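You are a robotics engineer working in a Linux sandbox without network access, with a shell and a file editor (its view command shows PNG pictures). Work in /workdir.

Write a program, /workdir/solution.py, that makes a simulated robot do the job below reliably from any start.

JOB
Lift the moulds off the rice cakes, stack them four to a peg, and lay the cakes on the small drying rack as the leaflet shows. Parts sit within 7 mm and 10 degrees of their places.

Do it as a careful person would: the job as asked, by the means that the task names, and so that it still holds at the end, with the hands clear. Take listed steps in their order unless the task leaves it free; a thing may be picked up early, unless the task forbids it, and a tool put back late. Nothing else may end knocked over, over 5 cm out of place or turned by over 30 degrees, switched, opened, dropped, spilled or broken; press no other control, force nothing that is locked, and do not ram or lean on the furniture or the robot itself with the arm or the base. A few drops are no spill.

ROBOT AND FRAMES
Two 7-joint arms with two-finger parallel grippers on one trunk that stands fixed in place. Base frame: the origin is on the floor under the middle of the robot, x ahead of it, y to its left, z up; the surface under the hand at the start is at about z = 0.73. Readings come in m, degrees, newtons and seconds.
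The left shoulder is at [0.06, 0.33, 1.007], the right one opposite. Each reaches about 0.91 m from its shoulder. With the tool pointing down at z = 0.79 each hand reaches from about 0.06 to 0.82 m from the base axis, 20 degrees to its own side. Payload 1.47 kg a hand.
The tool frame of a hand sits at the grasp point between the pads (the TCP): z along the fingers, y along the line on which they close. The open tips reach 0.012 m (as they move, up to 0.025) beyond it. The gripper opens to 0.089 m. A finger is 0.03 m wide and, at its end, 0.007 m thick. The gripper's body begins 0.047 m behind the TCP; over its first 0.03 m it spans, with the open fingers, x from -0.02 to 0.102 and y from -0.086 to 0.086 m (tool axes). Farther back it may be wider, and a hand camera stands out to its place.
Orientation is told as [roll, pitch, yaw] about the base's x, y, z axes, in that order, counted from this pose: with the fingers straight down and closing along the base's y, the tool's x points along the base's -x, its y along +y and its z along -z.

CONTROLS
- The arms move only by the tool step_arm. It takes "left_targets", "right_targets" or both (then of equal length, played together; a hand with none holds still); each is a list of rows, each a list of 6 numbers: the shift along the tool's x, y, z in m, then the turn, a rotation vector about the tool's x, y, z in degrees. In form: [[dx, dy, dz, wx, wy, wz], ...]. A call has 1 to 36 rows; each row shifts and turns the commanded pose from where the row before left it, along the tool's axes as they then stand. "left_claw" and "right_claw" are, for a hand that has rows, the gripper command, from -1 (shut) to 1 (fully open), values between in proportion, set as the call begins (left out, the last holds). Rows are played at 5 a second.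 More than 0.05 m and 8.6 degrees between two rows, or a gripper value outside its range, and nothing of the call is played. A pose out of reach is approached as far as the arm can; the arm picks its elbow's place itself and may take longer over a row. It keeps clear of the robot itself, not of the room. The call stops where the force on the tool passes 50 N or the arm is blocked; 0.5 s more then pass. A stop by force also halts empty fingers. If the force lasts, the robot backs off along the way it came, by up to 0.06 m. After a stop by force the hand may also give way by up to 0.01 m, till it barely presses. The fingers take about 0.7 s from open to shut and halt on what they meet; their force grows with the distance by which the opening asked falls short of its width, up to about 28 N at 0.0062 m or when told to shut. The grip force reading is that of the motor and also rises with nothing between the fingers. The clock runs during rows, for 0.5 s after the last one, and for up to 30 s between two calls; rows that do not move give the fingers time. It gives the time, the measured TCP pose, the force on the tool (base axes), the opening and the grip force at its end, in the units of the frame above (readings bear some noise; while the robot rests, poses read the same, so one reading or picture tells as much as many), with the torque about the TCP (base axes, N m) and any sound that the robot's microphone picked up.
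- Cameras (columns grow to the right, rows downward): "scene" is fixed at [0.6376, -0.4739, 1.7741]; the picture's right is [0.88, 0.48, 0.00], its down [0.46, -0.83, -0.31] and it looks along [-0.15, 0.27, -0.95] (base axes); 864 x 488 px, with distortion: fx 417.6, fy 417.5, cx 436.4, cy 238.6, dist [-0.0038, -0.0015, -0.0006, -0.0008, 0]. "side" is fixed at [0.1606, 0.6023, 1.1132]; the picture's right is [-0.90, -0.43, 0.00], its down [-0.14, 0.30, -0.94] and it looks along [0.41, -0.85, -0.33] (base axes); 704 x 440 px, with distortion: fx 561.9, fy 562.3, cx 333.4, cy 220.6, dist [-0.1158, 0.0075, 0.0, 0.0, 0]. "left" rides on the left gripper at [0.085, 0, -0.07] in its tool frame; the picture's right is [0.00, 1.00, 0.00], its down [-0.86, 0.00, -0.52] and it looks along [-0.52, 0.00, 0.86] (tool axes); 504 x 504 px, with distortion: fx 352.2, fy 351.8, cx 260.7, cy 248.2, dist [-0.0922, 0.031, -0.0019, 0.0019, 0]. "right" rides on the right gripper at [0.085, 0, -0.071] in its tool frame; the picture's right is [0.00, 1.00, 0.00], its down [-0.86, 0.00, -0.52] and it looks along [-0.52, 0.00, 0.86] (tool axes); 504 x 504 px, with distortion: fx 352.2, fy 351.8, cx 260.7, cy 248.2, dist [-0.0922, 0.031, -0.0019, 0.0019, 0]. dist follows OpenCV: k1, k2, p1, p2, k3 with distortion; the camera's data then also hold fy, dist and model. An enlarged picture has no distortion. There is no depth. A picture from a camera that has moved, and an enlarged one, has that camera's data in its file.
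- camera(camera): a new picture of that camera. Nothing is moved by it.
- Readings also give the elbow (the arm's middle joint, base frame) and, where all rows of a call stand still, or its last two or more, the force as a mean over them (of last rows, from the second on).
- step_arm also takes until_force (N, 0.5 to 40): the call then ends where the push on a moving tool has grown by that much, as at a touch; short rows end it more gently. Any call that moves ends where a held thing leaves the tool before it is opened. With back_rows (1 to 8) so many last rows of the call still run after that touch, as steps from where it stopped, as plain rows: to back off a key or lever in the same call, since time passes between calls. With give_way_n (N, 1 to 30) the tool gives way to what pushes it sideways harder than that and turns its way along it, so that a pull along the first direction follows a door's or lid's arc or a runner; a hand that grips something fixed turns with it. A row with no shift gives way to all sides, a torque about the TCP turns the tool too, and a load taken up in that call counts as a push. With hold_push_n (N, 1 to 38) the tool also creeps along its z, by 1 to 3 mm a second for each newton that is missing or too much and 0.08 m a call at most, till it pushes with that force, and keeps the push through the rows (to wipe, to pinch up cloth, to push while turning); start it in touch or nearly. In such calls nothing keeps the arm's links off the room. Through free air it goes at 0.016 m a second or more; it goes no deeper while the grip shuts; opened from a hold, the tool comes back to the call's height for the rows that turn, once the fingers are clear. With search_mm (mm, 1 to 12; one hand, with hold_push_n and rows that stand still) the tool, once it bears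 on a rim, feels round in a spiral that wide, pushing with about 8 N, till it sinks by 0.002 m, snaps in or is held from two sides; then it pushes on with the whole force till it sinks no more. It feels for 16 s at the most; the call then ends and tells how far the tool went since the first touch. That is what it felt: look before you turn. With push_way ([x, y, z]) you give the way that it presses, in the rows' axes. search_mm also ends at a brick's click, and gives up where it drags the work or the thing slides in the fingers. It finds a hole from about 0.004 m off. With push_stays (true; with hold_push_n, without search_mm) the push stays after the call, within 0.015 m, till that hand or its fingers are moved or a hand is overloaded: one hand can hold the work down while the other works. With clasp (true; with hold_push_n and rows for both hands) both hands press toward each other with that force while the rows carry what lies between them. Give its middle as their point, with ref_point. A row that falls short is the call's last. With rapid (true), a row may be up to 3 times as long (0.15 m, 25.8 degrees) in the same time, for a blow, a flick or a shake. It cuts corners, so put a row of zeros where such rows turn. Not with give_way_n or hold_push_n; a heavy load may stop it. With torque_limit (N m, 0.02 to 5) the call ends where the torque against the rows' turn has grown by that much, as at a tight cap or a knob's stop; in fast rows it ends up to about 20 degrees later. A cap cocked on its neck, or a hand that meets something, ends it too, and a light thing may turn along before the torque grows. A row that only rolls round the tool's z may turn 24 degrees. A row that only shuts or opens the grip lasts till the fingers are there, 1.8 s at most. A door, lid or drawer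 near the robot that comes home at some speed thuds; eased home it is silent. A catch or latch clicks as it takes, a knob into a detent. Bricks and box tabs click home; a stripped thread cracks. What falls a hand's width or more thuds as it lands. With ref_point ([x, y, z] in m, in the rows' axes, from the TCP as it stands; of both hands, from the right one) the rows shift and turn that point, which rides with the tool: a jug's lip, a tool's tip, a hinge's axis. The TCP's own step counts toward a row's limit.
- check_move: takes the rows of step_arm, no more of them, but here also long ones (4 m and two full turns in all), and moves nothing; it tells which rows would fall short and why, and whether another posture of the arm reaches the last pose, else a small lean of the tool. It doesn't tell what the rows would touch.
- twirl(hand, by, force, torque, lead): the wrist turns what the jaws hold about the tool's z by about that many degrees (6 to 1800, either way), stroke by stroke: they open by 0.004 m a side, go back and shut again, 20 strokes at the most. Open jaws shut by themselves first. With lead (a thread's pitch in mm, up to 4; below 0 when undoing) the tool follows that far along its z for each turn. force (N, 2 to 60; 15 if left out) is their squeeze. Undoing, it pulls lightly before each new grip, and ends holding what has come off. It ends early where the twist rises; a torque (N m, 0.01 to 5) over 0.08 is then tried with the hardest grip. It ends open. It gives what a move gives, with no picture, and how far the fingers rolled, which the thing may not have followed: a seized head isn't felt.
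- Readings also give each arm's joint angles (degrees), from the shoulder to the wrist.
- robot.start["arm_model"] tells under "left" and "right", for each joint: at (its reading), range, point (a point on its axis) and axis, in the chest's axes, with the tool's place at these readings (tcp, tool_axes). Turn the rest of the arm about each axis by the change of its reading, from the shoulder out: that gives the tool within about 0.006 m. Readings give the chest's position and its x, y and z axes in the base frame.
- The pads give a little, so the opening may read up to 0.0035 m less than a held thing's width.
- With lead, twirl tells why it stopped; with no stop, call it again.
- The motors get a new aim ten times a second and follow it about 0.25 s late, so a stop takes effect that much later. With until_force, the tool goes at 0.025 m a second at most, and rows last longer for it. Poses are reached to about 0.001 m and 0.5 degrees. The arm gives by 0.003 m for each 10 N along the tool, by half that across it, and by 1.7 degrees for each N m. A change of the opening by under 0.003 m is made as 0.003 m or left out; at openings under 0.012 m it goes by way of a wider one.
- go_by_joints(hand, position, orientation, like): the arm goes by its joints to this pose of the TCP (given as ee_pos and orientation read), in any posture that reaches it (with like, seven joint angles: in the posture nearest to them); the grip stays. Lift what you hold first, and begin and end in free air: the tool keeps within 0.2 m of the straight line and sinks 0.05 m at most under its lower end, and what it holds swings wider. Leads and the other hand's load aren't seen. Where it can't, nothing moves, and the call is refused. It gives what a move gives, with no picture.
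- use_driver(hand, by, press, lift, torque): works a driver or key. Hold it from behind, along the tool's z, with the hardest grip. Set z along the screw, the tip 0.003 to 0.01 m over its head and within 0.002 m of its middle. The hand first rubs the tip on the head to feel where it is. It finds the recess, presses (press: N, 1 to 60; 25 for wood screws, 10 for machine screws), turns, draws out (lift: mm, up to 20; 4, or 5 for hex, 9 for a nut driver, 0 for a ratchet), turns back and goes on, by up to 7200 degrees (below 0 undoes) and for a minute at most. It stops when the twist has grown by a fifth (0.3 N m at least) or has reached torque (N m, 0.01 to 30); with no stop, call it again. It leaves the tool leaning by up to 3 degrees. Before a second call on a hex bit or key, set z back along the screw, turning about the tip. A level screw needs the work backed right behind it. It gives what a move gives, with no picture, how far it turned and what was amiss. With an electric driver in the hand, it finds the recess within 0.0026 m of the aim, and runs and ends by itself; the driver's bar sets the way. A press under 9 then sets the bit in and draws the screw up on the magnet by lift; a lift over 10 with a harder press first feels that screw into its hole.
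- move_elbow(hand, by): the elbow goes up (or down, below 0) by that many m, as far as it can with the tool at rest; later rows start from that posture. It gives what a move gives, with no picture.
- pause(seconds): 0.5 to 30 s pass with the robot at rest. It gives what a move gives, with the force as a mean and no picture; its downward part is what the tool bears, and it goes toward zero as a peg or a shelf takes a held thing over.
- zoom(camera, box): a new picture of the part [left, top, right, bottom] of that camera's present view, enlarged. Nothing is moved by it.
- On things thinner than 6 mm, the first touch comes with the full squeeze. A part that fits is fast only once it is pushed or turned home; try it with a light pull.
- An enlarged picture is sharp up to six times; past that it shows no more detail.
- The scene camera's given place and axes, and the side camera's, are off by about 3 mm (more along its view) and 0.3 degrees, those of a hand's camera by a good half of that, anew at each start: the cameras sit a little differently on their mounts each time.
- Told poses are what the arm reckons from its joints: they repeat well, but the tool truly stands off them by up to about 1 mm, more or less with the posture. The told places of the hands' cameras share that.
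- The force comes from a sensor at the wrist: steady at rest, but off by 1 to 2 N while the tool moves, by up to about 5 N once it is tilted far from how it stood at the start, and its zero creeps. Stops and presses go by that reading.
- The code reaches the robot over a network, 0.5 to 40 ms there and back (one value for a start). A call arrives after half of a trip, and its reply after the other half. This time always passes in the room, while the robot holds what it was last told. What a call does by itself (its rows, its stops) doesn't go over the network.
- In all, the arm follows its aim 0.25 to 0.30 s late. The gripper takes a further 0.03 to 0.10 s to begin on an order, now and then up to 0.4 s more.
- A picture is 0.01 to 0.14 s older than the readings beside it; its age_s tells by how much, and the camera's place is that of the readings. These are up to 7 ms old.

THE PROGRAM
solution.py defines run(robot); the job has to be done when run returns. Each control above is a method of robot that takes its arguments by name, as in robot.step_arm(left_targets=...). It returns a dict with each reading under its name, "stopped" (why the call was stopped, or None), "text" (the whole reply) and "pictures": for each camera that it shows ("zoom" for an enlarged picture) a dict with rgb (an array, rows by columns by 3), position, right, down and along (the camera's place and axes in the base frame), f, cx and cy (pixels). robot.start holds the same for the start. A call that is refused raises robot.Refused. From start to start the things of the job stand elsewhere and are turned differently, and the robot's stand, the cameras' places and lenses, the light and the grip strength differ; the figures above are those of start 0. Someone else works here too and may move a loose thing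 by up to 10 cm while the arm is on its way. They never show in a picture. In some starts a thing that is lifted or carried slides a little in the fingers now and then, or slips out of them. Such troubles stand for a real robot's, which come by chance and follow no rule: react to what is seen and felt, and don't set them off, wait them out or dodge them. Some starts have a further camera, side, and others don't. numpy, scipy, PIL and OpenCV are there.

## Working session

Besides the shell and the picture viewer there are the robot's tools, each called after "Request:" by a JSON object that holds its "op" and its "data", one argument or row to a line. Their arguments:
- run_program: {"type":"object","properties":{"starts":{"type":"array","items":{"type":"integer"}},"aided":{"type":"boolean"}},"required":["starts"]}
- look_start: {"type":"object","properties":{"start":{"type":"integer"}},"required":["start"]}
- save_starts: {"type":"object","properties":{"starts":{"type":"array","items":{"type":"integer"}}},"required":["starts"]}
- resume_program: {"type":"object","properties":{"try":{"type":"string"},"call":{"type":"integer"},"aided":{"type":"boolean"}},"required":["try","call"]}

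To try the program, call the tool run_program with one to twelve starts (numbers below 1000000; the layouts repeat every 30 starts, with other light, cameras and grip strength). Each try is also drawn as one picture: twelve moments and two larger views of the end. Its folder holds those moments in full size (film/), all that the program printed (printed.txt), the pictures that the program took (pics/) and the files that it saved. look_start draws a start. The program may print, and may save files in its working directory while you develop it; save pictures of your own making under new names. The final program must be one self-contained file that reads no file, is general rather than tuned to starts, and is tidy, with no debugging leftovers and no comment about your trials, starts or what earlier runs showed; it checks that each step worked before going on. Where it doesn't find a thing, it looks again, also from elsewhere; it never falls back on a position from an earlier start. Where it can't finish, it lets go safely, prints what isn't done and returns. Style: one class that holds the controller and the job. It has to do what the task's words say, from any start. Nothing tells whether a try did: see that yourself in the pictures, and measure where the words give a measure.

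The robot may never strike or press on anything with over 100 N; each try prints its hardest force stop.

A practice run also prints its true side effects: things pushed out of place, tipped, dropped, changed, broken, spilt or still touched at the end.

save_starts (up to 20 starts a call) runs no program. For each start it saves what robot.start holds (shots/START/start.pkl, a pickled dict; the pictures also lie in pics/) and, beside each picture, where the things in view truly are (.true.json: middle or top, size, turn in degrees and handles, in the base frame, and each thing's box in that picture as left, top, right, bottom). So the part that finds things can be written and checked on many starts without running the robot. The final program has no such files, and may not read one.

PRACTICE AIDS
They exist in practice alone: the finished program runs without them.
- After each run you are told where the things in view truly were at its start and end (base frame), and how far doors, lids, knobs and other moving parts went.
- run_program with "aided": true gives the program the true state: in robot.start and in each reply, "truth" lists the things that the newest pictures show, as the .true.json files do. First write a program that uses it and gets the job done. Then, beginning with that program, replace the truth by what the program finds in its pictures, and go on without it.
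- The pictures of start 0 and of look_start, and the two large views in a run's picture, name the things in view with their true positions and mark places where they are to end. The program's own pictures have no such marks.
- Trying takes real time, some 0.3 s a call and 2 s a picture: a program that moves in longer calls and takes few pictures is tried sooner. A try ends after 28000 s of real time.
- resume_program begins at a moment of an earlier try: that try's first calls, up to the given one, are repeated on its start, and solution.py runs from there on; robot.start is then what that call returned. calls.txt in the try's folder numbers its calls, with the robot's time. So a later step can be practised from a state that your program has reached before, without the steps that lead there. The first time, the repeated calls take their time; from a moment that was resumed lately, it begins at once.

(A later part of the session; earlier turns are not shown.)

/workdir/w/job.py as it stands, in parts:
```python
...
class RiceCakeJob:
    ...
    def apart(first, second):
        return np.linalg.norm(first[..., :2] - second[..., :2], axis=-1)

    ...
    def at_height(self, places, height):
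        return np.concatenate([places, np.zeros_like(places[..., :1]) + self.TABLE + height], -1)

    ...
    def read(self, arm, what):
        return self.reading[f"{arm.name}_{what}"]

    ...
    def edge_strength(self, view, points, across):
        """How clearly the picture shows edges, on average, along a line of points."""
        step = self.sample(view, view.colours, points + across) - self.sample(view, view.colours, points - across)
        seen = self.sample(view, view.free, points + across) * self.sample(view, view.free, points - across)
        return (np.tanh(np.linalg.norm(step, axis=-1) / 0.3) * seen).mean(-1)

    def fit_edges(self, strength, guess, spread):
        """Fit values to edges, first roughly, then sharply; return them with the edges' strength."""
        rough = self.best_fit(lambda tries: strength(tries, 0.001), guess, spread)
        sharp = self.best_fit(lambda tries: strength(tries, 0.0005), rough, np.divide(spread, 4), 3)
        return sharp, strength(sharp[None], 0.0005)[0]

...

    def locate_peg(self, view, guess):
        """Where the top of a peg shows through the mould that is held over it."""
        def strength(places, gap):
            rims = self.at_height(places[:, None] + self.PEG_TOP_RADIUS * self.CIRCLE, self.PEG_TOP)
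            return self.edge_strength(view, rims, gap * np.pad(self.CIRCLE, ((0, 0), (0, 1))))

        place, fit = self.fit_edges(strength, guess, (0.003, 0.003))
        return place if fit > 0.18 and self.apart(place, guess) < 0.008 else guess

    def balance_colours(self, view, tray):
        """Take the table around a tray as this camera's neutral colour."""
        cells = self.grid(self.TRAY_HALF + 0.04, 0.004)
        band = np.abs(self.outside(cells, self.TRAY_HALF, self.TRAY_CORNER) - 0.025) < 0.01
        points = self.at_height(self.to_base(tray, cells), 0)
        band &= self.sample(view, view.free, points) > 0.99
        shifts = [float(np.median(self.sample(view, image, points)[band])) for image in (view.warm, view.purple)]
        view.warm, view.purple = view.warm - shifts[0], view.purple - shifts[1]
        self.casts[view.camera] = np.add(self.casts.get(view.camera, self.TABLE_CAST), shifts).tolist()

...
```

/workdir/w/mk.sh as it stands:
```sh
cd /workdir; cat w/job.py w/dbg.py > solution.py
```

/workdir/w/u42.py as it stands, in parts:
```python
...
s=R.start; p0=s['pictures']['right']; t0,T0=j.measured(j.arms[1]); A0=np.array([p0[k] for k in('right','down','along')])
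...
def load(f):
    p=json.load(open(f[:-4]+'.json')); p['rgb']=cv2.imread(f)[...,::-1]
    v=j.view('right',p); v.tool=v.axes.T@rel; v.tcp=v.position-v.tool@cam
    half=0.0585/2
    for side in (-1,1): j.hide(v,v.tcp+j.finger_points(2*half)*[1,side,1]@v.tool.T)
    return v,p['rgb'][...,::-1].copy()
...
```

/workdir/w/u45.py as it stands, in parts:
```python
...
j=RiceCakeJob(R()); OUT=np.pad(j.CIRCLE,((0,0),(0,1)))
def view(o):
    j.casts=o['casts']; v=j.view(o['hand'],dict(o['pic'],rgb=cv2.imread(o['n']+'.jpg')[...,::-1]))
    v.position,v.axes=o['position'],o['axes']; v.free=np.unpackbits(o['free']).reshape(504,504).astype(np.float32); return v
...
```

View /tmp/a.png

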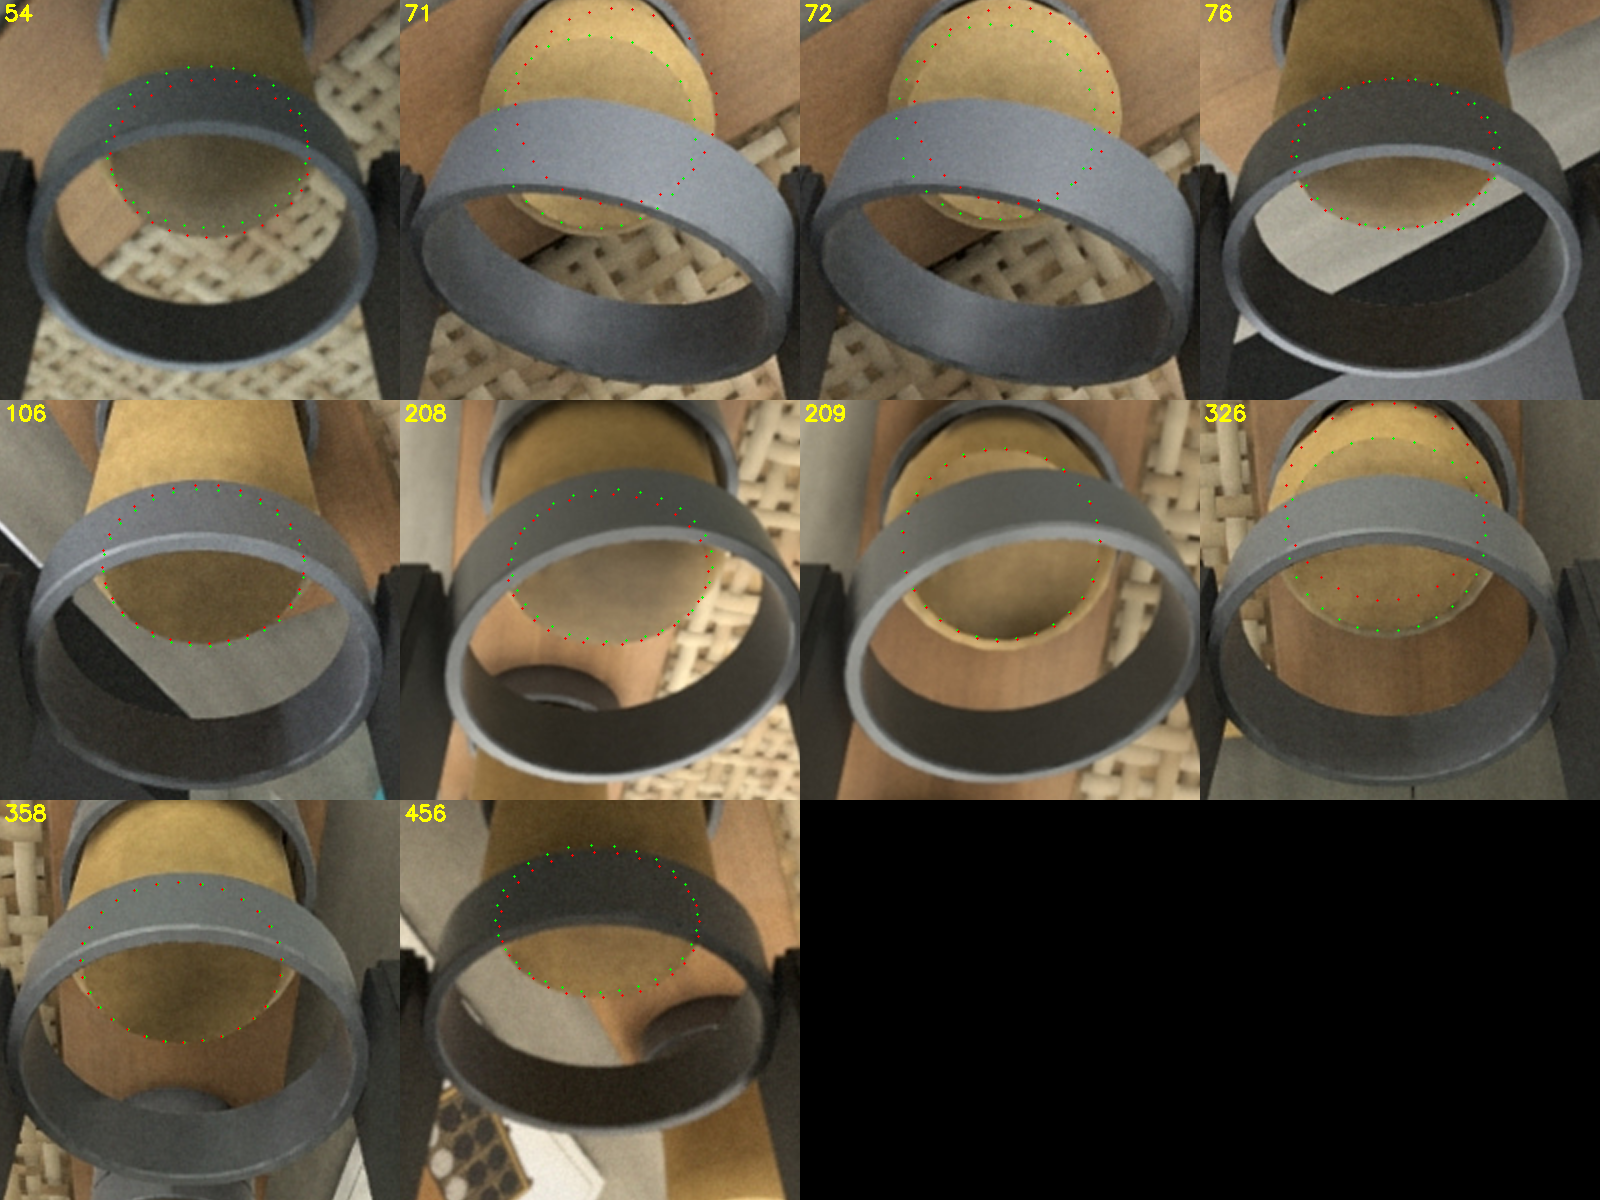

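```bash
cd /workdir; python - <<'E'
p='w/job.py'; s=open(p).read()
old=s[s.index('    def locate_peg('):s.index('    def balance_colours(')]
new='''    def locate_peg(self, view, guess):
        """Where the top of a peg shows through the mould that is held over it: a rim with no edges inside."""
        def strength(places, gap):
            rim, inside = (self.edge_strength(view, self.at_height(places[:, None] + radius * self.CIRCLE, self.PEG_TOP),
                                              gap * np.pad(self.CIRCLE, ((0, 0), (0, 1))))
                           for radius in (self.PEG_TOP_RADIUS, self.PEG_TOP_RADIUS - 0.0025))
            return rim - inside

        place, fit = self.fit_edges(strength, guess, (0.003, 0.003))
        return place if fit > 0.14 and self.apart(place, guess) < 0.0045 else guess

'''
new='''    def locate_peg(self, view, guess):
        """Where the top of a peg shows through the mould that is held over it: a rim with no edges inside."""
        def edges(places, radius, gap):
            rims = self.at_height(places[:, None] + radius * self.CIRCLE, self.PEG_TOP)
            return self.edge_strength(view, rims, gap * np.pad(self.CIRCLE, ((0, 0), (0, 1))))

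        def strength(places, gap):
            return edges(places, self.PEG_TOP_RADIUS, gap) - edges(places, self.PEG_TOP_RADIUS - 0.0025, gap)

        place, fit = self.fit_edges(strength, guess, (0.003, 0.003))
        return place if fit > 0.14 and self.apart(place, guess) < 0.0045 else guess

'''
open(p,'w').write(s.replace(old,new))
E
cp w/job.py w/job_v8.py; awk 'length>120' w/job.py; python w/u42.py; cat > w/u48.py <<'E'
import sys; sys.path.insert(0,'/workdir/w')
from u45 import *
def two(o):
    v=view(o); p=j.locate_peg(v,o['guess']); return np.r_[(p-o['guess'])@o['tool'][:2,:2]*1000,p is o['guess']]
if __name__=='__main__':
    O=pickle.load(open('/workdir/w/pegviews.pkl','rb')); res=pickle.load(open('/workdir/w/pegres.pkl','rb'))
    ref=np.array([np.median(np.vstack([x[:,:2] for x in r.values()]),0) for r in res])
    with Pool(2) as P: X=np.array(P.map(two,O,4))
    print('fell back',np.nonzero(X[:,2])[0],'worst of the rest',np.linalg.norm(X[:,:2]-ref,axis=1)[X[:,2]==0].max())
E
OMP_NUM_THREADS=1 python w/u48.py
```

```text
086 tcp [0.5485 0.0841 0.8604] offset [-0.0032  0.0003  0.0184] tilt 1.9 roll 0.8 middle [0.5505 0.0815 0.842 ]
088 tcp [ 0.6022 -0.1895  0.8607] offset [-0.0022  0.0006  0.0174] tilt 1.2 roll -0.6 middle [ 0.6038 -0.1911  0.8432]
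   guess (0, 0) peg [ 0.6033 -0.1923] rel tool [-0.7977 -0.9583 -0.0001] fit [0.3261] False
   guess (0.002, 0) peg [ 0.6033 -0.1923] rel tool [-0.8141 -0.9682 -0.0001] fit [0.3253] False
   guess (-0.002, 0) peg [ 0.6033 -0.1923] rel tool [-0.8035 -0.9739 -0.0001] fit [0.3255] False
   guess (0, 0.002) peg [ 0.6033 -0.1923] rel tool [-0.8166 -0.9784 -0.0001] fit [0.3254] False
   guess (0, -0.002) peg [ 0.6033 -0.1923] rel tool [-0.8068 -0.9646 -0.0001] fit [0.3255] False
   guess (0.003, -0.004) peg [ 0.6033 -0.1923] rel tool [-0.7984 -0.9831 -0.0001] fit [0.3263] False
   guess (-0.003, 0.004) peg [ 0.6008 -0.1871] rel tool [ 4.9581 -0.6477  0.0071] fit [0.075] True
093 tcp [ 0.604  -0.1919  0.8599] offset [-0.0046 -0.      0.0198] tilt -27.5 roll 1.9 middle [ 0.6064 -0.1958  0.8401]
   guess (0, 0) peg [ 0.6042 -0.1929] rel tool [ 3.6147 -0.4985 -0.0024] fit [0.2755] False
   guess (0.002, 0) peg [ 0.6084 -0.1958] rel tool [-0.9853  1.7402  0.0099] fit [0.0413] True
   guess (-0.002, 0) peg [ 0.6041 -0.1929] rel tool [ 3.6007 -0.5144 -0.0025] fit [0.2751] False
   guess (0, 0.002) peg [ 0.6042 -0.1929] rel tool [ 3.6095 -0.5011 -0.0024] fit [0.2755] False
   guess (0, -0.002) peg [ 0.6064 -0.1978] rel tool [-1.7404 -0.9854 -0.0059] fit [0.0306] True
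   guess (0.003, -0.004) peg [ 0.6094 -0.1998] rel tool [-4.9588  0.6395  0.003 ] fit [0.0106] True
   guess (-0.003, 0.004) peg [ 0.6041 -0.1929] rel tool [ 3.6039 -0.5141 -0.0025] fit [0.275] False
fell back [ 71  72 326] worst of the rest 0.6205613969566022
```

```bash
cd /workdir; cp w/job.py solution.py; python -m pyflakes solution.py 2>&1 | head; python -c "import solution"; diff w/job_v7.py solution.py; md5sum solution.py; rm -rf __pycache__
```

```text
python3.13: No module named pyflakes
675,677c675,677
<         """Where the top of a peg shows through the mould that is held over it."""
<         def strength(places, gap):
<             rims = self.at_height(places[:, None] + self.PEG_TOP_RADIUS * self.CIRCLE, self.PEG_TOP)
---
>         """Where the top of a peg shows through the mould that is held over it: a rim with no edges inside."""
>         def edges(places, radius, gap):
>             rims = self.at_height(places[:, None] + radius * self.CIRCLE, self.PEG_TOP)
679a680,682
>         def strength(places, gap):
>             return edges(places, self.PEG_TOP_RADIUS, gap) - edges(places, self.PEG_TOP_RADIUS - 0.0025, gap)
> 
681c684
<         return place if fit > 0.18 and self.apart(place, guess) < 0.008 else guess
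---
>         return place if fit > 0.14 and self.apart(place, guess) < 0.0045 else guess
e6a527583d7ea9e57f134e46a6e11c08  solution.py
```

Request:
{"op": "run_program", "data": {
  "starts": [129]
}}

```text
start 129: the program ran to its end; ended at 754 s after 419 calls; force stops 0; side effects: none; picture: runs/027_start129/film.png
truly, at the start (base frame, m): small drying rack middle [0.52, -0.291, 0.776], turned -8.0 degrees; white rice cake middle [0.466, 0.09, 0.742], turned -93.0 degrees; pink rice cake middle [0.461, 0.004, 0.742], turned -26.0 degrees; black rice cake middle [0.552, 0.085, 0.742], turned 41.0 degrees; deep ring mould middle [0.552, 0.085, 0.74], turned -93.0 degrees; white rice cake middle [0.547, -0.001, 0.742], turned 108.0 degrees; deep ring mould middle [0.547, -0.001, 0.74], turned -93.0 degrees; pink rice cake middle [0.638, 0.08, 0.742], turned 175.0 degrees; deep ring mould middle [0.638, 0.08, 0.74], turned -93.0 degrees; black rice cake middle [0.633, -0.006, 0.742], turned -118.0 degrees; deep ring mould middle [0.633, -0.006, 0.74], turned -93.0 degrees; pink rice cake middle [0.505, -0.559, 0.742], turned -55.0 degrees; white rice cake middle [0.494, -0.645, 0.742], turned 12.0 degrees; white rice cake middle [0.59, -0.57, 0.742], turned 79.0 degrees; deep ring mould middle [0.59, -0.57, 0.74], turned -97.0 degrees; black rice cake middle [0.579, -0.655, 0.742], turned 146.0 degrees
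truly, at the end (base frame, m): small drying rack middle [0.52, -0.291, 0.776], turned -8.0 degrees; white rice cake middle [0.469, -0.388, 0.753], turned -80.0 degrees; pink rice cake middle [0.481, -0.318, 0.753], turned -27.0 degrees; black rice cake middle [0.628, -0.272, 0.753], turned 48.0 degrees; deep ring mould middle [0.605, -0.191, 0.771], turned -97.0 degrees; white rice cake middle [0.401, -0.379, 0.753], turned 111.0 degrees; deep ring mould middle [0.466, -0.172, 0.756], turned -90.0 degrees; pink rice cake middle [0.62, -0.339, 0.753], turned 175.0 degrees; deep ring mould middle [0.466, -0.173, 0.771], turned -87.0 degrees; black rice cake middle [0.49, -0.252, 0.753], turned -145.0 degrees; deep ring mould middle [0.604, -0.192, 0.756], turned -99.0 degrees; pink rice cake middle [0.411, -0.311, 0.753], turned -69.0 degrees; white rice cake middle [0.54, -0.397, 0.753], turned 32.0 degrees; white rice cake middle [0.608, -0.409, 0.753], turned 80.0 degrees; deep ring mould middle [0.467, -0.172, 0.801], turned -99.0 degrees; black rice cake middle [0.421, -0.241, 0.753], turned 144.0 degrees
All moulds are stacked and all cakes laid out.
```

Request:
{"op": "run_program", "data": {
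  "starts": [139,140,141,142,143,144,145,146,147,148,149,150]
}}

```text
start 139: the program ran to its end; ended at 802 s after 454 calls; force stops 0; side effects: none; picture: runs/028_start139/film.png
truly, at the start (base frame, m): small drying rack middle [0.404, -0.238, 0.776], turned -92.0 degrees; white rice cake middle [0.346, 0.114, 0.742], turned -93.0 degrees; pink rice cake middle [0.341, 0.028, 0.742], turned -26.0 degrees; black rice cake middle [0.432, 0.109, 0.742], turned 41.0 degrees; deep ring mould middle [0.432, 0.109, 0.74], turned -93.0 degrees; white rice cake middle [0.427, 0.023, 0.742], turned 108.0 degrees; deep ring mould middle [0.427, 0.023, 0.74], turned -93.0 degrees; pink rice cake middle [0.518, 0.104, 0.742], turned 175.0 degrees; deep ring mould middle [0.518, 0.104, 0.74], turned -93.0 degrees; black rice cake middle [0.513, 0.018, 0.742], turned -118.0 degrees; deep ring mould middle [0.513, 0.018, 0.74], turned -93.0 degrees; pink rice cake middle [0.317, -0.506, 0.742], turned -49.0 degrees; white rice cake middle [0.315, -0.592, 0.742], turned 18.0 degrees; white rice cake middle [0.403, -0.508, 0.742], turned 85.0 degrees; deep ring mould middle [0.403, -0.508, 0.74], turned -91.0 degrees; black rice cake middle [0.401, -0.594, 0.742], turned 152.0 degrees
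truly, at the end (base frame, m): small drying rack middle [0.404, -0.238, 0.776], turned -92.0 degrees; white rice cake middle [0.301, -0.2, 0.753], turned -114.0 degrees; pink rice cake middle [0.369, -0.272, 0.753], turned -30.0 degrees; black rice cake middle [0.434, -0.343, 0.753], turned 42.0 degrees; deep ring mould middle [0.517, -0.172, 0.801], turned -98.0 degrees; white rice cake middle [0.305, -0.13, 0.753], turned 54.0 degrees; deep ring mould middle [0.516, -0.172, 0.786], turned -96.0 degrees; pink rice cake middle [0.372, -0.201, 0.753], turned 176.0 degrees; deep ring mould middle [0.517, -0.172, 0.771], turned -95.0 degrees; black rice cake middle [0.438, -0.275, 0.753], turned -95.0 degrees; deep ring mould middle [0.513, -0.312, 0.771], turned -98.0 degrees; pink rice cake middle [0.374, -0.132, 0.753], turned -58.0 degrees; white rice cake middle [0.3, -0.268, 0.753], turned 32.0 degrees; white rice cake middle [0.297, -0.339, 0.753], turned 132.0 degrees; deep ring mould middle [0.512, -0.313, 0.801], turned -96.0 degrees; black rice cake middle [0.44, -0.205, 0.753], turned 128.0 degrees
All moulds are stacked and all cakes laid out.

start 140: the program ran to its end; ended at 792 s after 427 calls; force stops 0; side effects: none; picture: runs/028_start140/film.png
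truly, at the start (base frame, m): small drying rack middle [0.446, -0.154, 0.776], turned 91.0 degrees; white rice cake middle [0.377, 0.237, 0.742], turned -95.0 degrees; pink rice cake middle [0.37, 0.151, 0.742], turned -28.0 degrees; black rice cake middle [0.463, 0.23, 0.742], turned 39.0 degrees; deep ring mould middle [0.463, 0.23, 0.74], turned -95.0 degrees; white rice cake middle [0.456, 0.144, 0.742], turned 106.0 degrees; deep ring mould middle [0.456, 0.144, 0.74], turned -95.0 degrees; pink rice cake middle [0.549, 0.223, 0.742], turned 173.0 degrees; deep ring mould middle [0.549, 0.223, 0.74], turned -95.0 degrees; black rice cake middle [0.542, 0.137, 0.742], turned -120.0 degrees; deep ring mould middle [0.542, 0.137, 0.74], turned -95.0 degrees; pink rice cake middle [0.382, -0.425, 0.742], turned -45.0 degrees; white rice cake middle [0.386, -0.511, 0.742], turned 22.0 degrees; white rice cake middle [0.468, -0.421, 0.742], turned 89.0 degrees; deep ring mould middle [0.468, -0.421, 0.74], turned -87.0 degrees; black rice cake middle [0.472, -0.507, 0.742], turned 156.0 degrees
truly, at the end (base frame, m): small drying rack middle [0.446, -0.154, 0.776], turned 91.0 degrees; white rice cake middle [0.549, -0.116, 0.753], turned -64.0 degrees; pink rice cake middle [0.482, -0.118, 0.753], turned -28.0 degrees; black rice cake middle [0.413, -0.189, 0.753], turned 19.0 degrees; deep ring mould middle [0.335, -0.086, 0.801], turned -92.0 degrees; white rice cake middle [0.553, -0.187, 0.753], turned 140.0 degrees; deep ring mould middle [0.337, -0.227, 0.756], turned -94.0 degrees; pink rice cake middle [0.482, -0.188, 0.753], turned 174.0 degrees; deep ring mould middle [0.338, -0.227, 0.801], turned -93.0 degrees; black rice cake middle [0.413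, -0.26, 0.753], turned -143.0 degrees; deep ring mould middle [0.338, -0.226, 0.771], turned -96.0 degrees; pink rice cake middle [0.484, -0.259, 0.753], turned -43.0 degrees; white rice cake middle [0.553, -0.257, 0.753], turned 21.0 degrees; white rice cake middle [0.55, -0.047, 0.753], turned 160.0 degrees; deep ring mould middle [0.336, -0.086, 0.786], turned -86.0 degrees; black rice cake middle [0.409, -0.049, 0.753], turned 157.0 degrees
All moulds are stacked and all cakes laid out.

start 141: the program ran to its end; ended at 848 s after 464 calls; force stops 0; side effects: none; picture: runs/028_start141/film.png
truly, at the start (base frame, m): small drying rack middle [0.39, -0.22, 0.776], turned -175.0 degrees; white rice cake middle [0.426, 0.169, 0.742], turned -84.0 degrees; pink rice cake middle [0.435, 0.084, 0.742], turned -17.0 degrees; black rice cake middle [0.511, 0.179, 0.742], turned 50.0 degrees; deep ring mould middle [0.511, 0.179, 0.74], turned -84.0 degrees; white rice cake middle [0.52, 0.093, 0.742], turned 117.0 degrees; deep ring mould middle [0.52, 0.093, 0.74], turned -84.0 degrees; pink rice cake middle [0.597, 0.188, 0.742], turned -176.0 degrees; deep ring mould middle [0.597, 0.188, 0.74], turned -84.0 degrees; black rice cake middle [0.606, 0.103, 0.742], turned -109.0 degrees; deep ring mould middle [0.606, 0.103, 0.74], turned -84.0 degrees; pink rice cake middle [0.3, -0.492, 0.742], turned -48.0 degrees; white rice cake middle [0.3, -0.578, 0.742], turned 19.0 degrees; white rice cake middle [0.386, -0.492, 0.742], turned 86.0 degrees; deep ring mould middle [0.386, -0.492, 0.74], turned -90.0 degrees; black rice cake middle [0.386, -0.578, 0.742], turned 153.0 degrees
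truly, at the end (base frame, m): small drying rack middle [0.39, -0.22, 0.776], turned -175.0 degrees; white rice cake middle [0.414, -0.112, 0.753], turned -49.0 degrees; pink rice cake middle [0.283, -0.196, 0.753], turned -18.0 degrees; black rice cake middle [0.426, -0.252, 0.753], turned 51.0 degrees; deep ring mould middle [0.47, -0.323, 0.771], turned -81.0 degrees; white rice cake middle [0.276, -0.126, 0.753], turned 118.0 degrees; deep ring mould middle [0.33, -0.336, 0.786], turned -82.0 degrees; pink rice cake middle [0.352, -0.189, 0.753], turned -177.0 degrees; deep ring mould middle [0.329, -0.335, 0.756], turned -85.0 degrees; black rice cake middle [0.289, -0.265, 0.753], turned -148.0 degrees; deep ring mould middle [0.47, -0.322, 0.786], turned -84.0 degrees; pink rice cake middle [0.49, -0.176, 0.753], turned -47.0 degrees; white rice cake middle [0.346, -0.118, 0.753], turned 77.0 degrees; white rice cake middle [0.482, -0.107, 0.753], turned 86.0 degrees; deep ring mould middle [0.33, -0.336, 0.771], turned -87.0 degrees; black rice cake middle [0.357, -0.257, 0.753], turned 167.0 degrees
All moulds are stacked and all cakes laid out.

start 142: the program ran to its end; ended at 789 s after 427 calls; force stops 0; side effects: none; picture: runs/028_start142/film.png
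truly, at the start (base frame, m): small drying rack middle [0.444, -0.115, 0.776], turned -86.0 degrees; white rice cake middle [0.334, 0.264, 0.742], turned -82.0 degrees; pink rice cake middle [0.346, 0.179, 0.742], turned -15.0 degrees; black rice cake middle [0.42, 0.276, 0.742], turned 52.0 degrees; deep ring mould middle [0.42, 0.276, 0.74], turned -82.0 degrees; white rice cake middle [0.431, 0.191, 0.742], turned 119.0 degrees; deep ring mould middle [0.431, 0.191, 0.74], turned -82.0 degrees; pink rice cake middle [0.505, 0.288, 0.742], turned -174.0 degrees; deep ring mould middle [0.505, 0.288, 0.74], turned -82.0 degrees; black rice cake middle [0.517, 0.203, 0.742], turned -107.0 degrees; deep ring mould middle [0.517, 0.203, 0.74], turned -82.0 degrees; pink rice cake middle [0.32, -0.429, 0.742], turned -53.0 degrees; white rice cake middle [0.313, -0.515, 0.742], turned 14.0 degrees; white rice cake middle [0.406, -0.436, 0.742], turned 81.0 degrees; deep ring mould middle [0.406, -0.436, 0.74], turned -95.0 degrees; black rice cake middle [0.399, -0.522, 0.742], turned 148.0 degrees
truly, at the end (base frame, m): small drying rack middle [0.444, -0.115, 0.776], turned -86.0 degrees; white rice cake middle [0.345, -0.156, 0.753], turned -69.0 degrees; pink rice cake middle [0.404, -0.012, 0.753], turned -11.0 degrees; black rice cake middle [0.473, -0.009, 0.753], turned -2.0 degrees; deep ring mould middle [0.549, -0.038, 0.786], turned -96.0 degrees; white rice cake middle [0.338, -0.087, 0.753], turned 90.0 degrees; deep ring mould middle [0.558, -0.178, 0.801], turned -83.0 degrees; pink rice cake middle [0.409, -0.082, 0.753], turned -174.0 degrees; deep ring mould middle [0.55, -0.039, 0.771], turned -106.0 degrees; black rice cake middle [0.476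, -0.079, 0.753], turned -128.0 degrees; deep ring mould middle [0.558, -0.178, 0.756], turned -114.0 degrees; pink rice cake middle [0.414, -0.151, 0.753], turned -50.0 degrees; white rice cake middle [0.335, -0.016, 0.753], turned -21.0 degrees; white rice cake middle [0.349, -0.224, 0.753], turned 42.0 degrees; deep ring mould middle [0.551, -0.039, 0.756], turned -33.0 degrees; black rice cake middle [0.486, -0.217, 0.753], turned 97.0 degrees
All moulds are stacked and all cakes laid out.

start 143: the program ran to its end; ended at 805 s after 450 calls; force stops 0; side effects: none; picture: runs/028_start143/film.png
truly, at the start (base frame, m): small drying rack middle [0.429, -0.163, 0.776], turned -93.0 degrees; white rice cake middle [0.31, 0.19, 0.742], turned -86.0 degrees; pink rice cake middle [0.315, 0.104, 0.742], turned -19.0 degrees; black rice cake middle [0.396, 0.196, 0.742], turned 48.0 degrees; deep ring mould middle [0.396, 0.196, 0.74], turned -86.0 degrees; white rice cake middle [0.401, 0.11, 0.742], turned 115.0 degrees; deep ring mould middle [0.401, 0.11, 0.74], turned -86.0 degrees; pink rice cake middle [0.482, 0.201, 0.742], turned -178.0 degrees; deep ring mould middle [0.482, 0.201, 0.74], turned -86.0 degrees; black rice cake middle [0.487, 0.115, 0.742], turned -111.0 degrees; deep ring mould middle [0.487, 0.115, 0.74], turned -86.0 degrees; pink rice cake middle [0.358, -0.438, 0.742], turned -57.0 degrees; white rice cake middle [0.345, -0.523, 0.742], turned 10.0 degrees; white rice cake middle [0.443, -0.452, 0.742], turned 77.0 degrees; deep ring mould middle [0.443, -0.452, 0.74], turned -99.0 degrees; black rice cake middle [0.43, -0.537, 0.742], turned 144.0 degrees
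truly, at the end (base frame, m): small drying rack middle [0.429, -0.163, 0.776], turned -93.0 degrees; white rice cake middle [0.32, -0.262, 0.753], turned -88.0 degrees; pink rice cake middle [0.402, -0.056, 0.753], turned -33.0 degrees; black rice cake middle [0.471, -0.061, 0.753], turned 47.0 degrees; deep ring mould middle [0.544, -0.099, 0.786], turned -73.0 degrees; white rice cake middle [0.332, -0.052, 0.753], turned 55.0 degrees; deep ring mould middle [0.544, -0.1, 0.771], turned -61.0 degrees; pink rice cake middle [0.398, -0.127, 0.753], turned 178.0 degrees; deep ring mould middle [0.535, -0.238, 0.786], turned -82.0 degrees; black rice cake middle [0.456, -0.271, 0.753], turned -82.0 degrees; deep ring mould middle [0.542, -0.1, 0.756], turned -71.0 degrees; pink rice cake middle [0.393, -0.197, 0.753], turned -57.0 degrees; white rice cake middle [0.326, -0.193, 0.753], turned -3.0 degrees; white rice cake middle [0.329, -0.123, 0.753], turned 49.0 degrees; deep ring mould middle [0.543, -0.1, 0.801], turned -93.0 degrees; black rice cake middle [0.466, -0.132, 0.753], turned 115.0 degrees
All moulds are stacked and all cakes laid out.

start 144: the program ran to its end; ended at 760 s after 417 calls; force stops 0; side effects: none; picture: runs/028_start144/film.png
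truly, at the start (base frame, m): small drying rack middle [0.479, -0.206, 0.776], turned -87.0 degrees; white rice cake middle [0.406, 0.144, 0.742], turned -80.0 degrees; pink rice cake middle [0.421, 0.06, 0.742], turned -13.0 degrees; black rice cake middle [0.49, 0.16, 0.742], turned 54.0 degrees; deep ring mould middle [0.49, 0.16, 0.74], turned -80.0 degrees; white rice cake middle [0.506, 0.075, 0.742], turned 121.0 degrees; deep ring mould middle [0.506, 0.075, 0.74], turned -80.0 degrees; pink rice cake middle [0.575, 0.175, 0.742], turned -172.0 degrees; deep ring mould middle [0.575, 0.175, 0.74], turned -80.0 degrees; black rice cake middle [0.59, 0.09, 0.742], turned -105.0 degrees; deep ring mould middle [0.59, 0.09, 0.74], turned -80.0 degrees; pink rice cake middle [0.377, -0.511, 0.742], turned -53.0 degrees; white rice cake middle [0.368, -0.596, 0.742], turned 14.0 degrees; white rice cake middle [0.462, -0.519, 0.742], turned 81.0 degrees; deep ring mould middle [0.462, -0.519, 0.74], turned -95.0 degrees; black rice cake middle [0.454, -0.605, 0.742], turned 148.0 degrees
truly, at the end (base frame, m): small drying rack middle [0.479, -0.206, 0.776], turned -87.0 degrees; white rice cake middle [0.378, -0.246, 0.753], turned -112.0 degrees; pink rice cake middle [0.448, -0.312, 0.753], turned -5.0 degrees; black rice cake middle [0.51, -0.101, 0.753], turned 56.0 degrees; deep ring mould middle [0.592, -0.271, 0.786], turned -84.0 degrees; white rice cake middle [0.375, -0.178, 0.753], turned 141.0 degrees; deep ring mould middle [0.588, -0.132, 0.786], turned -79.0 degrees; pink rice cake middle [0.44, -0.104, 0.753], turned -166.0 degrees; deep ring mould middle [0.585, -0.131, 0.756], turned -95.0 degrees; black rice cake middle [0.517, -0.309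, 0.753], turned -65.0 degrees; deep ring mould middle [0.587, -0.131, 0.771], turned -82.0 degrees; pink rice cake middle [0.444, -0.172, 0.753], turned -54.0 degrees; white rice cake middle [0.37, -0.107, 0.753], turned -26.0 degrees; white rice cake middle [0.38, -0.316, 0.753], turned 37.0 degrees; deep ring mould middle [0.592, -0.273, 0.801], turned -94.0 degrees; black rice cake middle [0.512, -0.169, 0.753], turned 120.0 degrees
All moulds are stacked and all cakes laid out.

start 145: the program ran to its end; ended at 800 s after 428 calls; force stops 0; side effects: none; picture: runs/028_start145/film.png
truly, at the start (base frame, m): small drying rack middle [0.407, -0.234, 0.776], turned 82.0 degrees; white rice cake middle [0.378, 0.149, 0.742], turned -79.0 degrees; pink rice cake middle [0.394, 0.064, 0.742], turned -12.0 degrees; black rice cake middle [0.462, 0.165, 0.742], turned 55.0 degrees; deep ring mould middle [0.462, 0.165, 0.74], turned -79.0 degrees; white rice cake middle [0.479, 0.081, 0.742], turned 122.0 degrees; deep ring mould middle [0.479, 0.081, 0.74], turned -79.0 degrees; pink rice cake middle [0.546, 0.182, 0.742], turned -171.0 degrees; deep ring mould middle [0.546, 0.182, 0.74], turned -79.0 degrees; black rice cake middle [0.563, 0.098, 0.742], turned -104.0 degrees; deep ring mould middle [0.563, 0.098, 0.74], turned -79.0 degrees; pink rice cake middle [0.31, -0.536, 0.742], turned -45.0 degrees; white rice cake middle [0.315, -0.621, 0.742], turned 22.0 degrees; white rice cake middle [0.396, -0.531, 0.742], turned 89.0 degrees; deep ring mould middle [0.396, -0.531, 0.74], turned -87.0 degrees; black rice cake middle [0.401, -0.617, 0.742], turned 156.0 degrees
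truly, at the end (base frame, m): small drying rack middle [0.407, -0.234, 0.776], turned 82.0 degrees; white rice cake middle [0.525, -0.145, 0.753], turned -54.0 degrees; pink rice cake middle [0.448, -0.204, 0.753], turned -20.0 degrees; black rice cake middle [0.378, -0.194, 0.753], turned 5.0 degrees; deep ring mould middle [0.289, -0.289, 0.786], turned -81.0 degrees; white rice cake middle [0.505, -0.283, 0.753], turned 128.0 degrees; deep ring mould middle [0.289, -0.29, 0.756], turned -75.0 degrees; pink rice cake middle [0.457, -0.135, 0.753], turned -173.0 degrees; deep ring mould middle [0.289, -0.288, 0.801], turned -86.0 degrees; black rice cake middle [0.357, -0.333, 0.753], turned -86.0 degrees; deep ring mould middle [0.29, -0.288, 0.771], turned -79.0 degrees; pink rice cake middle [0.436, -0.274, 0.753], turned -42.0 degrees; white rice cake middle [0.497, -0.353, 0.753], turned 53.0 degrees; white rice cake middle [0.515, -0.216, 0.753], turned 149.0 degrees; deep ring mould middle [0.309, -0.15, 0.771], turned -88.0 degrees; black rice cake middle [0.388, -0.126, 0.753], turned 94.0 degrees
All moulds are stacked and all cakes laid out.

start 146: the program ran to its end; ended at 834 s after 434 calls; force stops 0; side effects: none; picture: runs/028_start146/film.png
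truly, at the start (base frame, m): small drying rack middle [0.464, -0.234, 0.776], turned -94.0 degrees; white rice cake middle [0.365, 0.159, 0.742], turned -87.0 degrees; pink rice cake middle [0.369, 0.073, 0.742], turned -20.0 degrees; black rice cake middle [0.451, 0.163, 0.742], turned 47.0 degrees; deep ring mould middle [0.451, 0.163, 0.74], turned -87.0 degrees; white rice cake middle [0.455, 0.077, 0.742], turned 114.0 degrees; deep ring mould middle [0.455, 0.077, 0.74], turned -87.0 degrees; pink rice cake middle [0.537, 0.167, 0.742], turned -179.0 degrees; deep ring mould middle [0.537, 0.167, 0.74], turned -87.0 degrees; black rice cake middle [0.541, 0.081, 0.742], turned -112.0 degrees; deep ring mould middle [0.541, 0.081, 0.74], turned -87.0 degrees; pink rice cake middle [0.338, -0.53, 0.742], turned -44.0 degrees; white rice cake middle [0.344, -0.615, 0.742], turned 23.0 degrees; white rice cake middle [0.424, -0.524, 0.742], turned 90.0 degrees; deep ring mould middle [0.424, -0.524, 0.74], turned -86.0 degrees; black rice cake middle [0.43, -0.61, 0.742], turned 157.0 degrees
truly, at the end (base frame, m): small drying rack middle [0.464, -0.234, 0.776], turned -94.0 degrees; white rice cake middle [0.353, -0.332, 0.753], turned -139.0 degrees; pink rice cake middle [0.438, -0.128, 0.753], turned -15.0 degrees; black rice cake middle [0.495, -0.272, 0.753], turned 75.0 degrees; deep ring mould middle [0.579, -0.17, 0.786], turned -85.0 degrees; white rice cake middle [0.36, -0.262, 0.753], turned 80.0 degrees; deep ring mould middle [0.579, -0.171, 0.801], turned -87.0 degrees; pink rice cake middle [0.423, -0.336, 0.753], turned -174.0 degrees; deep ring mould middle [0.57, -0.312, 0.771], turned -87.0 degrees; black rice cake middle [0.49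, -0.342, 0.753], turned -170.0 degrees; deep ring mould middle [0.579, -0.172, 0.756], turned -82.0 degrees; pink rice cake middle [0.43, -0.267, 0.753], turned -51.0 degrees; white rice cake middle [0.368, -0.123, 0.753], turned 56.0 degrees; white rice cake middle [0.363, -0.193, 0.753], turned 113.0 degrees; deep ring mould middle [0.57, -0.311, 0.801], turned -87.0 degrees; black rice cake middle [0.505, -0.135, 0.753], turned 159.0 degrees
All moulds are stacked and all cakes laid out.

start 147: the program ran to its end; ended at 805 s after 459 calls; force stops 0; side effects: none; picture: runs/028_start147/film.png
truly, at the start (base frame, m): small drying rack middle [0.433, -0.263, 0.776], turned -95.0 degrees; white rice cake middle [0.356, 0.097, 0.742], turned -87.0 degrees; pink rice cake middle [0.361, 0.011, 0.742], turned -20.0 degrees; black rice cake middle [0.442, 0.101, 0.742], turned 47.0 degrees; deep ring mould middle [0.442, 0.101, 0.74], turned -87.0 degrees; white rice cake middle [0.447, 0.016, 0.742], turned 114.0 degrees; deep ring mould middle [0.447, 0.016, 0.74], turned -87.0 degrees; pink rice cake middle [0.528, 0.106, 0.742], turned -179.0 degrees; deep ring mould middle [0.528, 0.106, 0.74], turned -87.0 degrees; black rice cake middle [0.533, 0.02, 0.742], turned -112.0 degrees; deep ring mould middle [0.533, 0.02, 0.74], turned -87.0 degrees; pink rice cake middle [0.382, -0.596, 0.742], turned -49.0 degrees; white rice cake middle [0.381, -0.682, 0.742], turned 18.0 degrees; white rice cake middle [0.468, -0.597, 0.742], turned 85.0 degrees; deep ring mould middle [0.468, -0.597, 0.74], turned -91.0 degrees; black rice cake middle [0.467, -0.683, 0.742], turned 152.0 degrees
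truly, at the end (base frame, m): small drying rack middle [0.433, -0.263, 0.776], turned -95.0 degrees; white rice cake middle [0.322, -0.358, 0.753], turned -51.0 degrees; pink rice cake middle [0.396, -0.295, 0.753], turned -17.0 degrees; black rice cake middle [0.459, -0.37, 0.753], turned 50.0 degrees; deep ring mould middle [0.548, -0.203, 0.786], turned -83.0 degrees; white rice cake middle [0.326, -0.29, 0.753], turned 80.0 degrees; deep ring mould middle [0.549, -0.202, 0.771], turned -69.0 degrees; pink rice cake middle [0.402, -0.225, 0.753], turned 177.0 degrees; deep ring mould middle [0.536, -0.343, 0.756], turned -101.0 degrees; black rice cake middle [0.476, -0.161, 0.753], turned -81.0 degrees; deep ring mould middle [0.55, -0.204, 0.756], turned -80.0 degrees; pink rice cake middle [0.407, -0.156, 0.753], turned -65.0 degrees; white rice cake middle [0.338, -0.149, 0.753], turned 15.0 degrees; white rice cake middle [0.332, -0.219, 0.753], turned 58.0 degrees; deep ring mould middle [0.536, -0.344, 0.801], turned -89.0 degrees; black rice cake middle [0.469, -0.231, 0.753], turned 118.0 degrees
All moulds are stacked and all cakes laid out.

start 148: the program ran to its end; ended at 774 s after 423 calls; force stops 0; side effects: none; picture: runs/028_start148/film.png
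truly, at the start (base frame, m): small drying rack middle [0.481, -0.167, 0.776], turned -91.0 degrees; white rice cake middle [0.4, 0.237, 0.742], turned -108.0 degrees; pink rice cake middle [0.373, 0.155, 0.742], turned -41.0 degrees; black rice cake middle [0.481, 0.21, 0.742], turned 26.0 degrees; deep ring mould middle [0.481, 0.21, 0.74], turned -108.0 degrees; white rice cake middle [0.454, 0.128, 0.742], turned 93.0 degrees; deep ring mould middle [0.454, 0.128, 0.74], turned -108.0 degrees; pink rice cake middle [0.563, 0.183, 0.742], turned 160.0 degrees; deep ring mould middle [0.563, 0.183, 0.74], turned -108.0 degrees; black rice cake middle [0.536, 0.101, 0.742], turned -133.0 degrees; deep ring mould middle [0.536, 0.101, 0.74], turned -108.0 degrees; pink rice cake middle [0.41, -0.499, 0.742], turned -44.0 degrees; white rice cake middle [0.415, -0.585, 0.742], turned 23.0 degrees; white rice cake middle [0.496, -0.494, 0.742], turned 90.0 degrees; deep ring mould middle [0.496, -0.494, 0.74], turned -86.0 degrees; black rice cake middle [0.501, -0.58, 0.742], turned 157.0 degrees
truly, at the end (base frame, m): small drying rack middle [0.481, -0.167, 0.776], turned -91.0 degrees; white rice cake middle [0.379, -0.13, 0.753], turned -113.0 degrees; pink rice cake middle [0.447, -0.202, 0.753], turned -36.0 degrees; black rice cake middle [0.515, -0.272, 0.753], turned 41.0 degrees; deep ring mould middle [0.594, -0.099, 0.786], turned -95.0 degrees; white rice cake middle [0.378, -0.271, 0.753], turned 57.0 degrees; deep ring mould middle [0.591, -0.238, 0.771], turned -107.0 degrees; pink rice cake middle [0.449, -0.062, 0.753], turned 154.0 degrees; deep ring mould middle [0.593, -0.099, 0.756], turned -99.0 degrees; black rice cake middle [0.515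, -0.132, 0.753], turned -130.0 degrees; deep ring mould middle [0.593, -0.099, 0.771], turned -97.0 degrees; pink rice cake middle [0.445, -0.271, 0.753], turned -40.0 degrees; white rice cake middle [0.38, -0.06, 0.753], turned 65.0 degrees; white rice cake middle [0.376, -0.201, 0.753], turned 56.0 degrees; deep ring mould middle [0.593, -0.1, 0.801], turned -88.0 degrees; black rice cake middle [0.518, -0.063, 0.753], turned -150.0 degrees
All moulds are stacked and all cakes laid out.

start 149: the program ran to its end; ended at 803 s after 437 calls; force stops 0; side effects: none; picture: runs/028_start149/film.png
truly, at the start (base frame, m): small drying rack middle [0.459, -0.222, 0.776], turned -83.0 degrees; white rice cake middle [0.434, 0.142, 0.742], turned -78.0 degrees; pink rice cake middle [0.452, 0.058, 0.742], turned -11.0 degrees; black rice cake middle [0.519, 0.159, 0.742], turned 56.0 degrees; deep ring mould middle [0.519, 0.159, 0.74], turned -78.0 degrees; white rice cake middle [0.536, 0.075, 0.742], turned 123.0 degrees; deep ring mould middle [0.536, 0.075, 0.74], turned -78.0 degrees; pink rice cake middle [0.603, 0.177, 0.742], turned -170.0 degrees; deep ring mould middle [0.603, 0.177, 0.74], turned -78.0 degrees; black rice cake middle [0.62, 0.092, 0.742], turned -103.0 degrees; deep ring mould middle [0.62, 0.092, 0.74], turned -78.0 degrees; pink rice cake middle [0.43, -0.515, 0.742], turned -51.0 degrees; white rice cake middle [0.425, -0.601, 0.742], turned 16.0 degrees; white rice cake middle [0.516, -0.52, 0.742], turned 83.0 degrees; deep ring mould middle [0.516, -0.52, 0.74], turned -93.0 degrees; black rice cake middle [0.511, -0.606, 0.742], turned 150.0 degrees
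truly, at the end (base frame, m): small drying rack middle [0.459, -0.222, 0.776], turned -83.0 degrees; white rice cake middle [0.362, -0.27, 0.753], turned -63.0 degrees; pink rice cake middle [0.414, -0.123, 0.753], turned -28.0 degrees; black rice cake middle [0.506, -0.322, 0.753], turned 55.0 degrees; deep ring mould middle [0.561, -0.14, 0.786], turned -81.0 degrees; white rice cake middle [0.355, -0.2, 0.753], turned 142.0 degrees; deep ring mould middle [0.577, -0.279, 0.786], turned -76.0 degrees; pink rice cake middle [0.422, -0.192, 0.753], turned -173.0 degrees; deep ring mould middle [0.561, -0.14, 0.756], turned -98.0 degrees; black rice cake middle [0.48, -0.114, 0.753], turned 165.0 degrees; deep ring mould middle [0.56, -0.139, 0.771], turned -79.0 degrees; pink rice cake middle [0.438, -0.331, 0.753], turned -54.0 degrees; white rice cake middle [0.344, -0.129, 0.753], turned -18.0 degrees; white rice cake middle [0.368, -0.336, 0.753], turned 145.0 degrees; deep ring mould middle [0.577, -0.28, 0.771], turned -95.0 degrees; black rice cake middle [0.488, -0.182, 0.753], turned 126.0 degrees
All moulds are stacked and all cakes laid out.

start 150: the program ran to its end; ended at 774 s after 423 calls; force stops 0; side effects: none; picture: runs/028_start150/film.png
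truly, at the start (base frame, m): small drying rack middle [0.646, -0.18, 0.776], turned 90.0 degrees; white rice cake middle [0.477, 0.159, 0.742], turned -92.0 degrees; pink rice cake middle [0.474, 0.073, 0.742], turned -25.0 degrees; black rice cake middle [0.563, 0.156, 0.742], turned 42.0 degrees; deep ring mould middle [0.563, 0.156, 0.74], turned -92.0 degrees; white rice cake middle [0.56, 0.07, 0.742], turned 109.0 degrees; deep ring mould middle [0.56, 0.07, 0.74], turned -92.0 degrees; pink rice cake middle [0.649, 0.152, 0.742], turned 176.0 degrees; deep ring mould middle [0.649, 0.152, 0.74], turned -92.0 degrees; black rice cake middle [0.646, 0.067, 0.742], turned -117.0 degrees; deep ring mould middle [0.646, 0.067, 0.74], turned -92.0 degrees; pink rice cake middle [0.533, -0.43, 0.742], turned -55.0 degrees; white rice cake middle [0.522, -0.515, 0.742], turned 12.0 degrees; white rice cake middle [0.618, -0.441, 0.742], turned 79.0 degrees; deep ring mould middle [0.618, -0.441, 0.74], turned -97.0 degrees; black rice cake middle [0.608, -0.526, 0.742], turned 146.0 degrees
truly, at the end (base frame, m): small drying rack middle [0.646, -0.18, 0.776], turned 90.0 degrees; white rice cake middle [0.751, -0.215, 0.753], turned -109.0 degrees; pink rice cake middle [0.681, -0.145, 0.753], turned -23.0 degrees; black rice cake middle [0.612, -0.284, 0.753], turned 40.0 degrees; deep ring mould middle [0.537, -0.249, 0.771], turned -94.0 degrees; white rice cake middle [0.751, -0.284, 0.753], turned 111.0 degrees; deep ring mould middle [0.537, -0.249, 0.756], turned -92.0 degrees; pink rice cake middle [0.682, -0.076, 0.753], turned 175.0 degrees; deep ring mould middle [0.538, -0.11, 0.771], turned -95.0 degrees; black rice cake middle [0.612, -0.076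, 0.753], turned -69.0 degrees; deep ring mould middle [0.537, -0.111, 0.756], turned -93.0 degrees; pink rice cake middle [0.681, -0.214, 0.753], turned -55.0 degrees; white rice cake middle [0.752, -0.075, 0.753], turned 46.0 degrees; white rice cake middle [0.752, -0.145, 0.753], turned 67.0 degrees; deep ring mould middle [0.536, -0.111, 0.801], turned -99.0 degrees; black rice cake middle [0.612, -0.145, 0.753], turned 117.0 degrees
All moulds are stacked and all cakes laid out.
```

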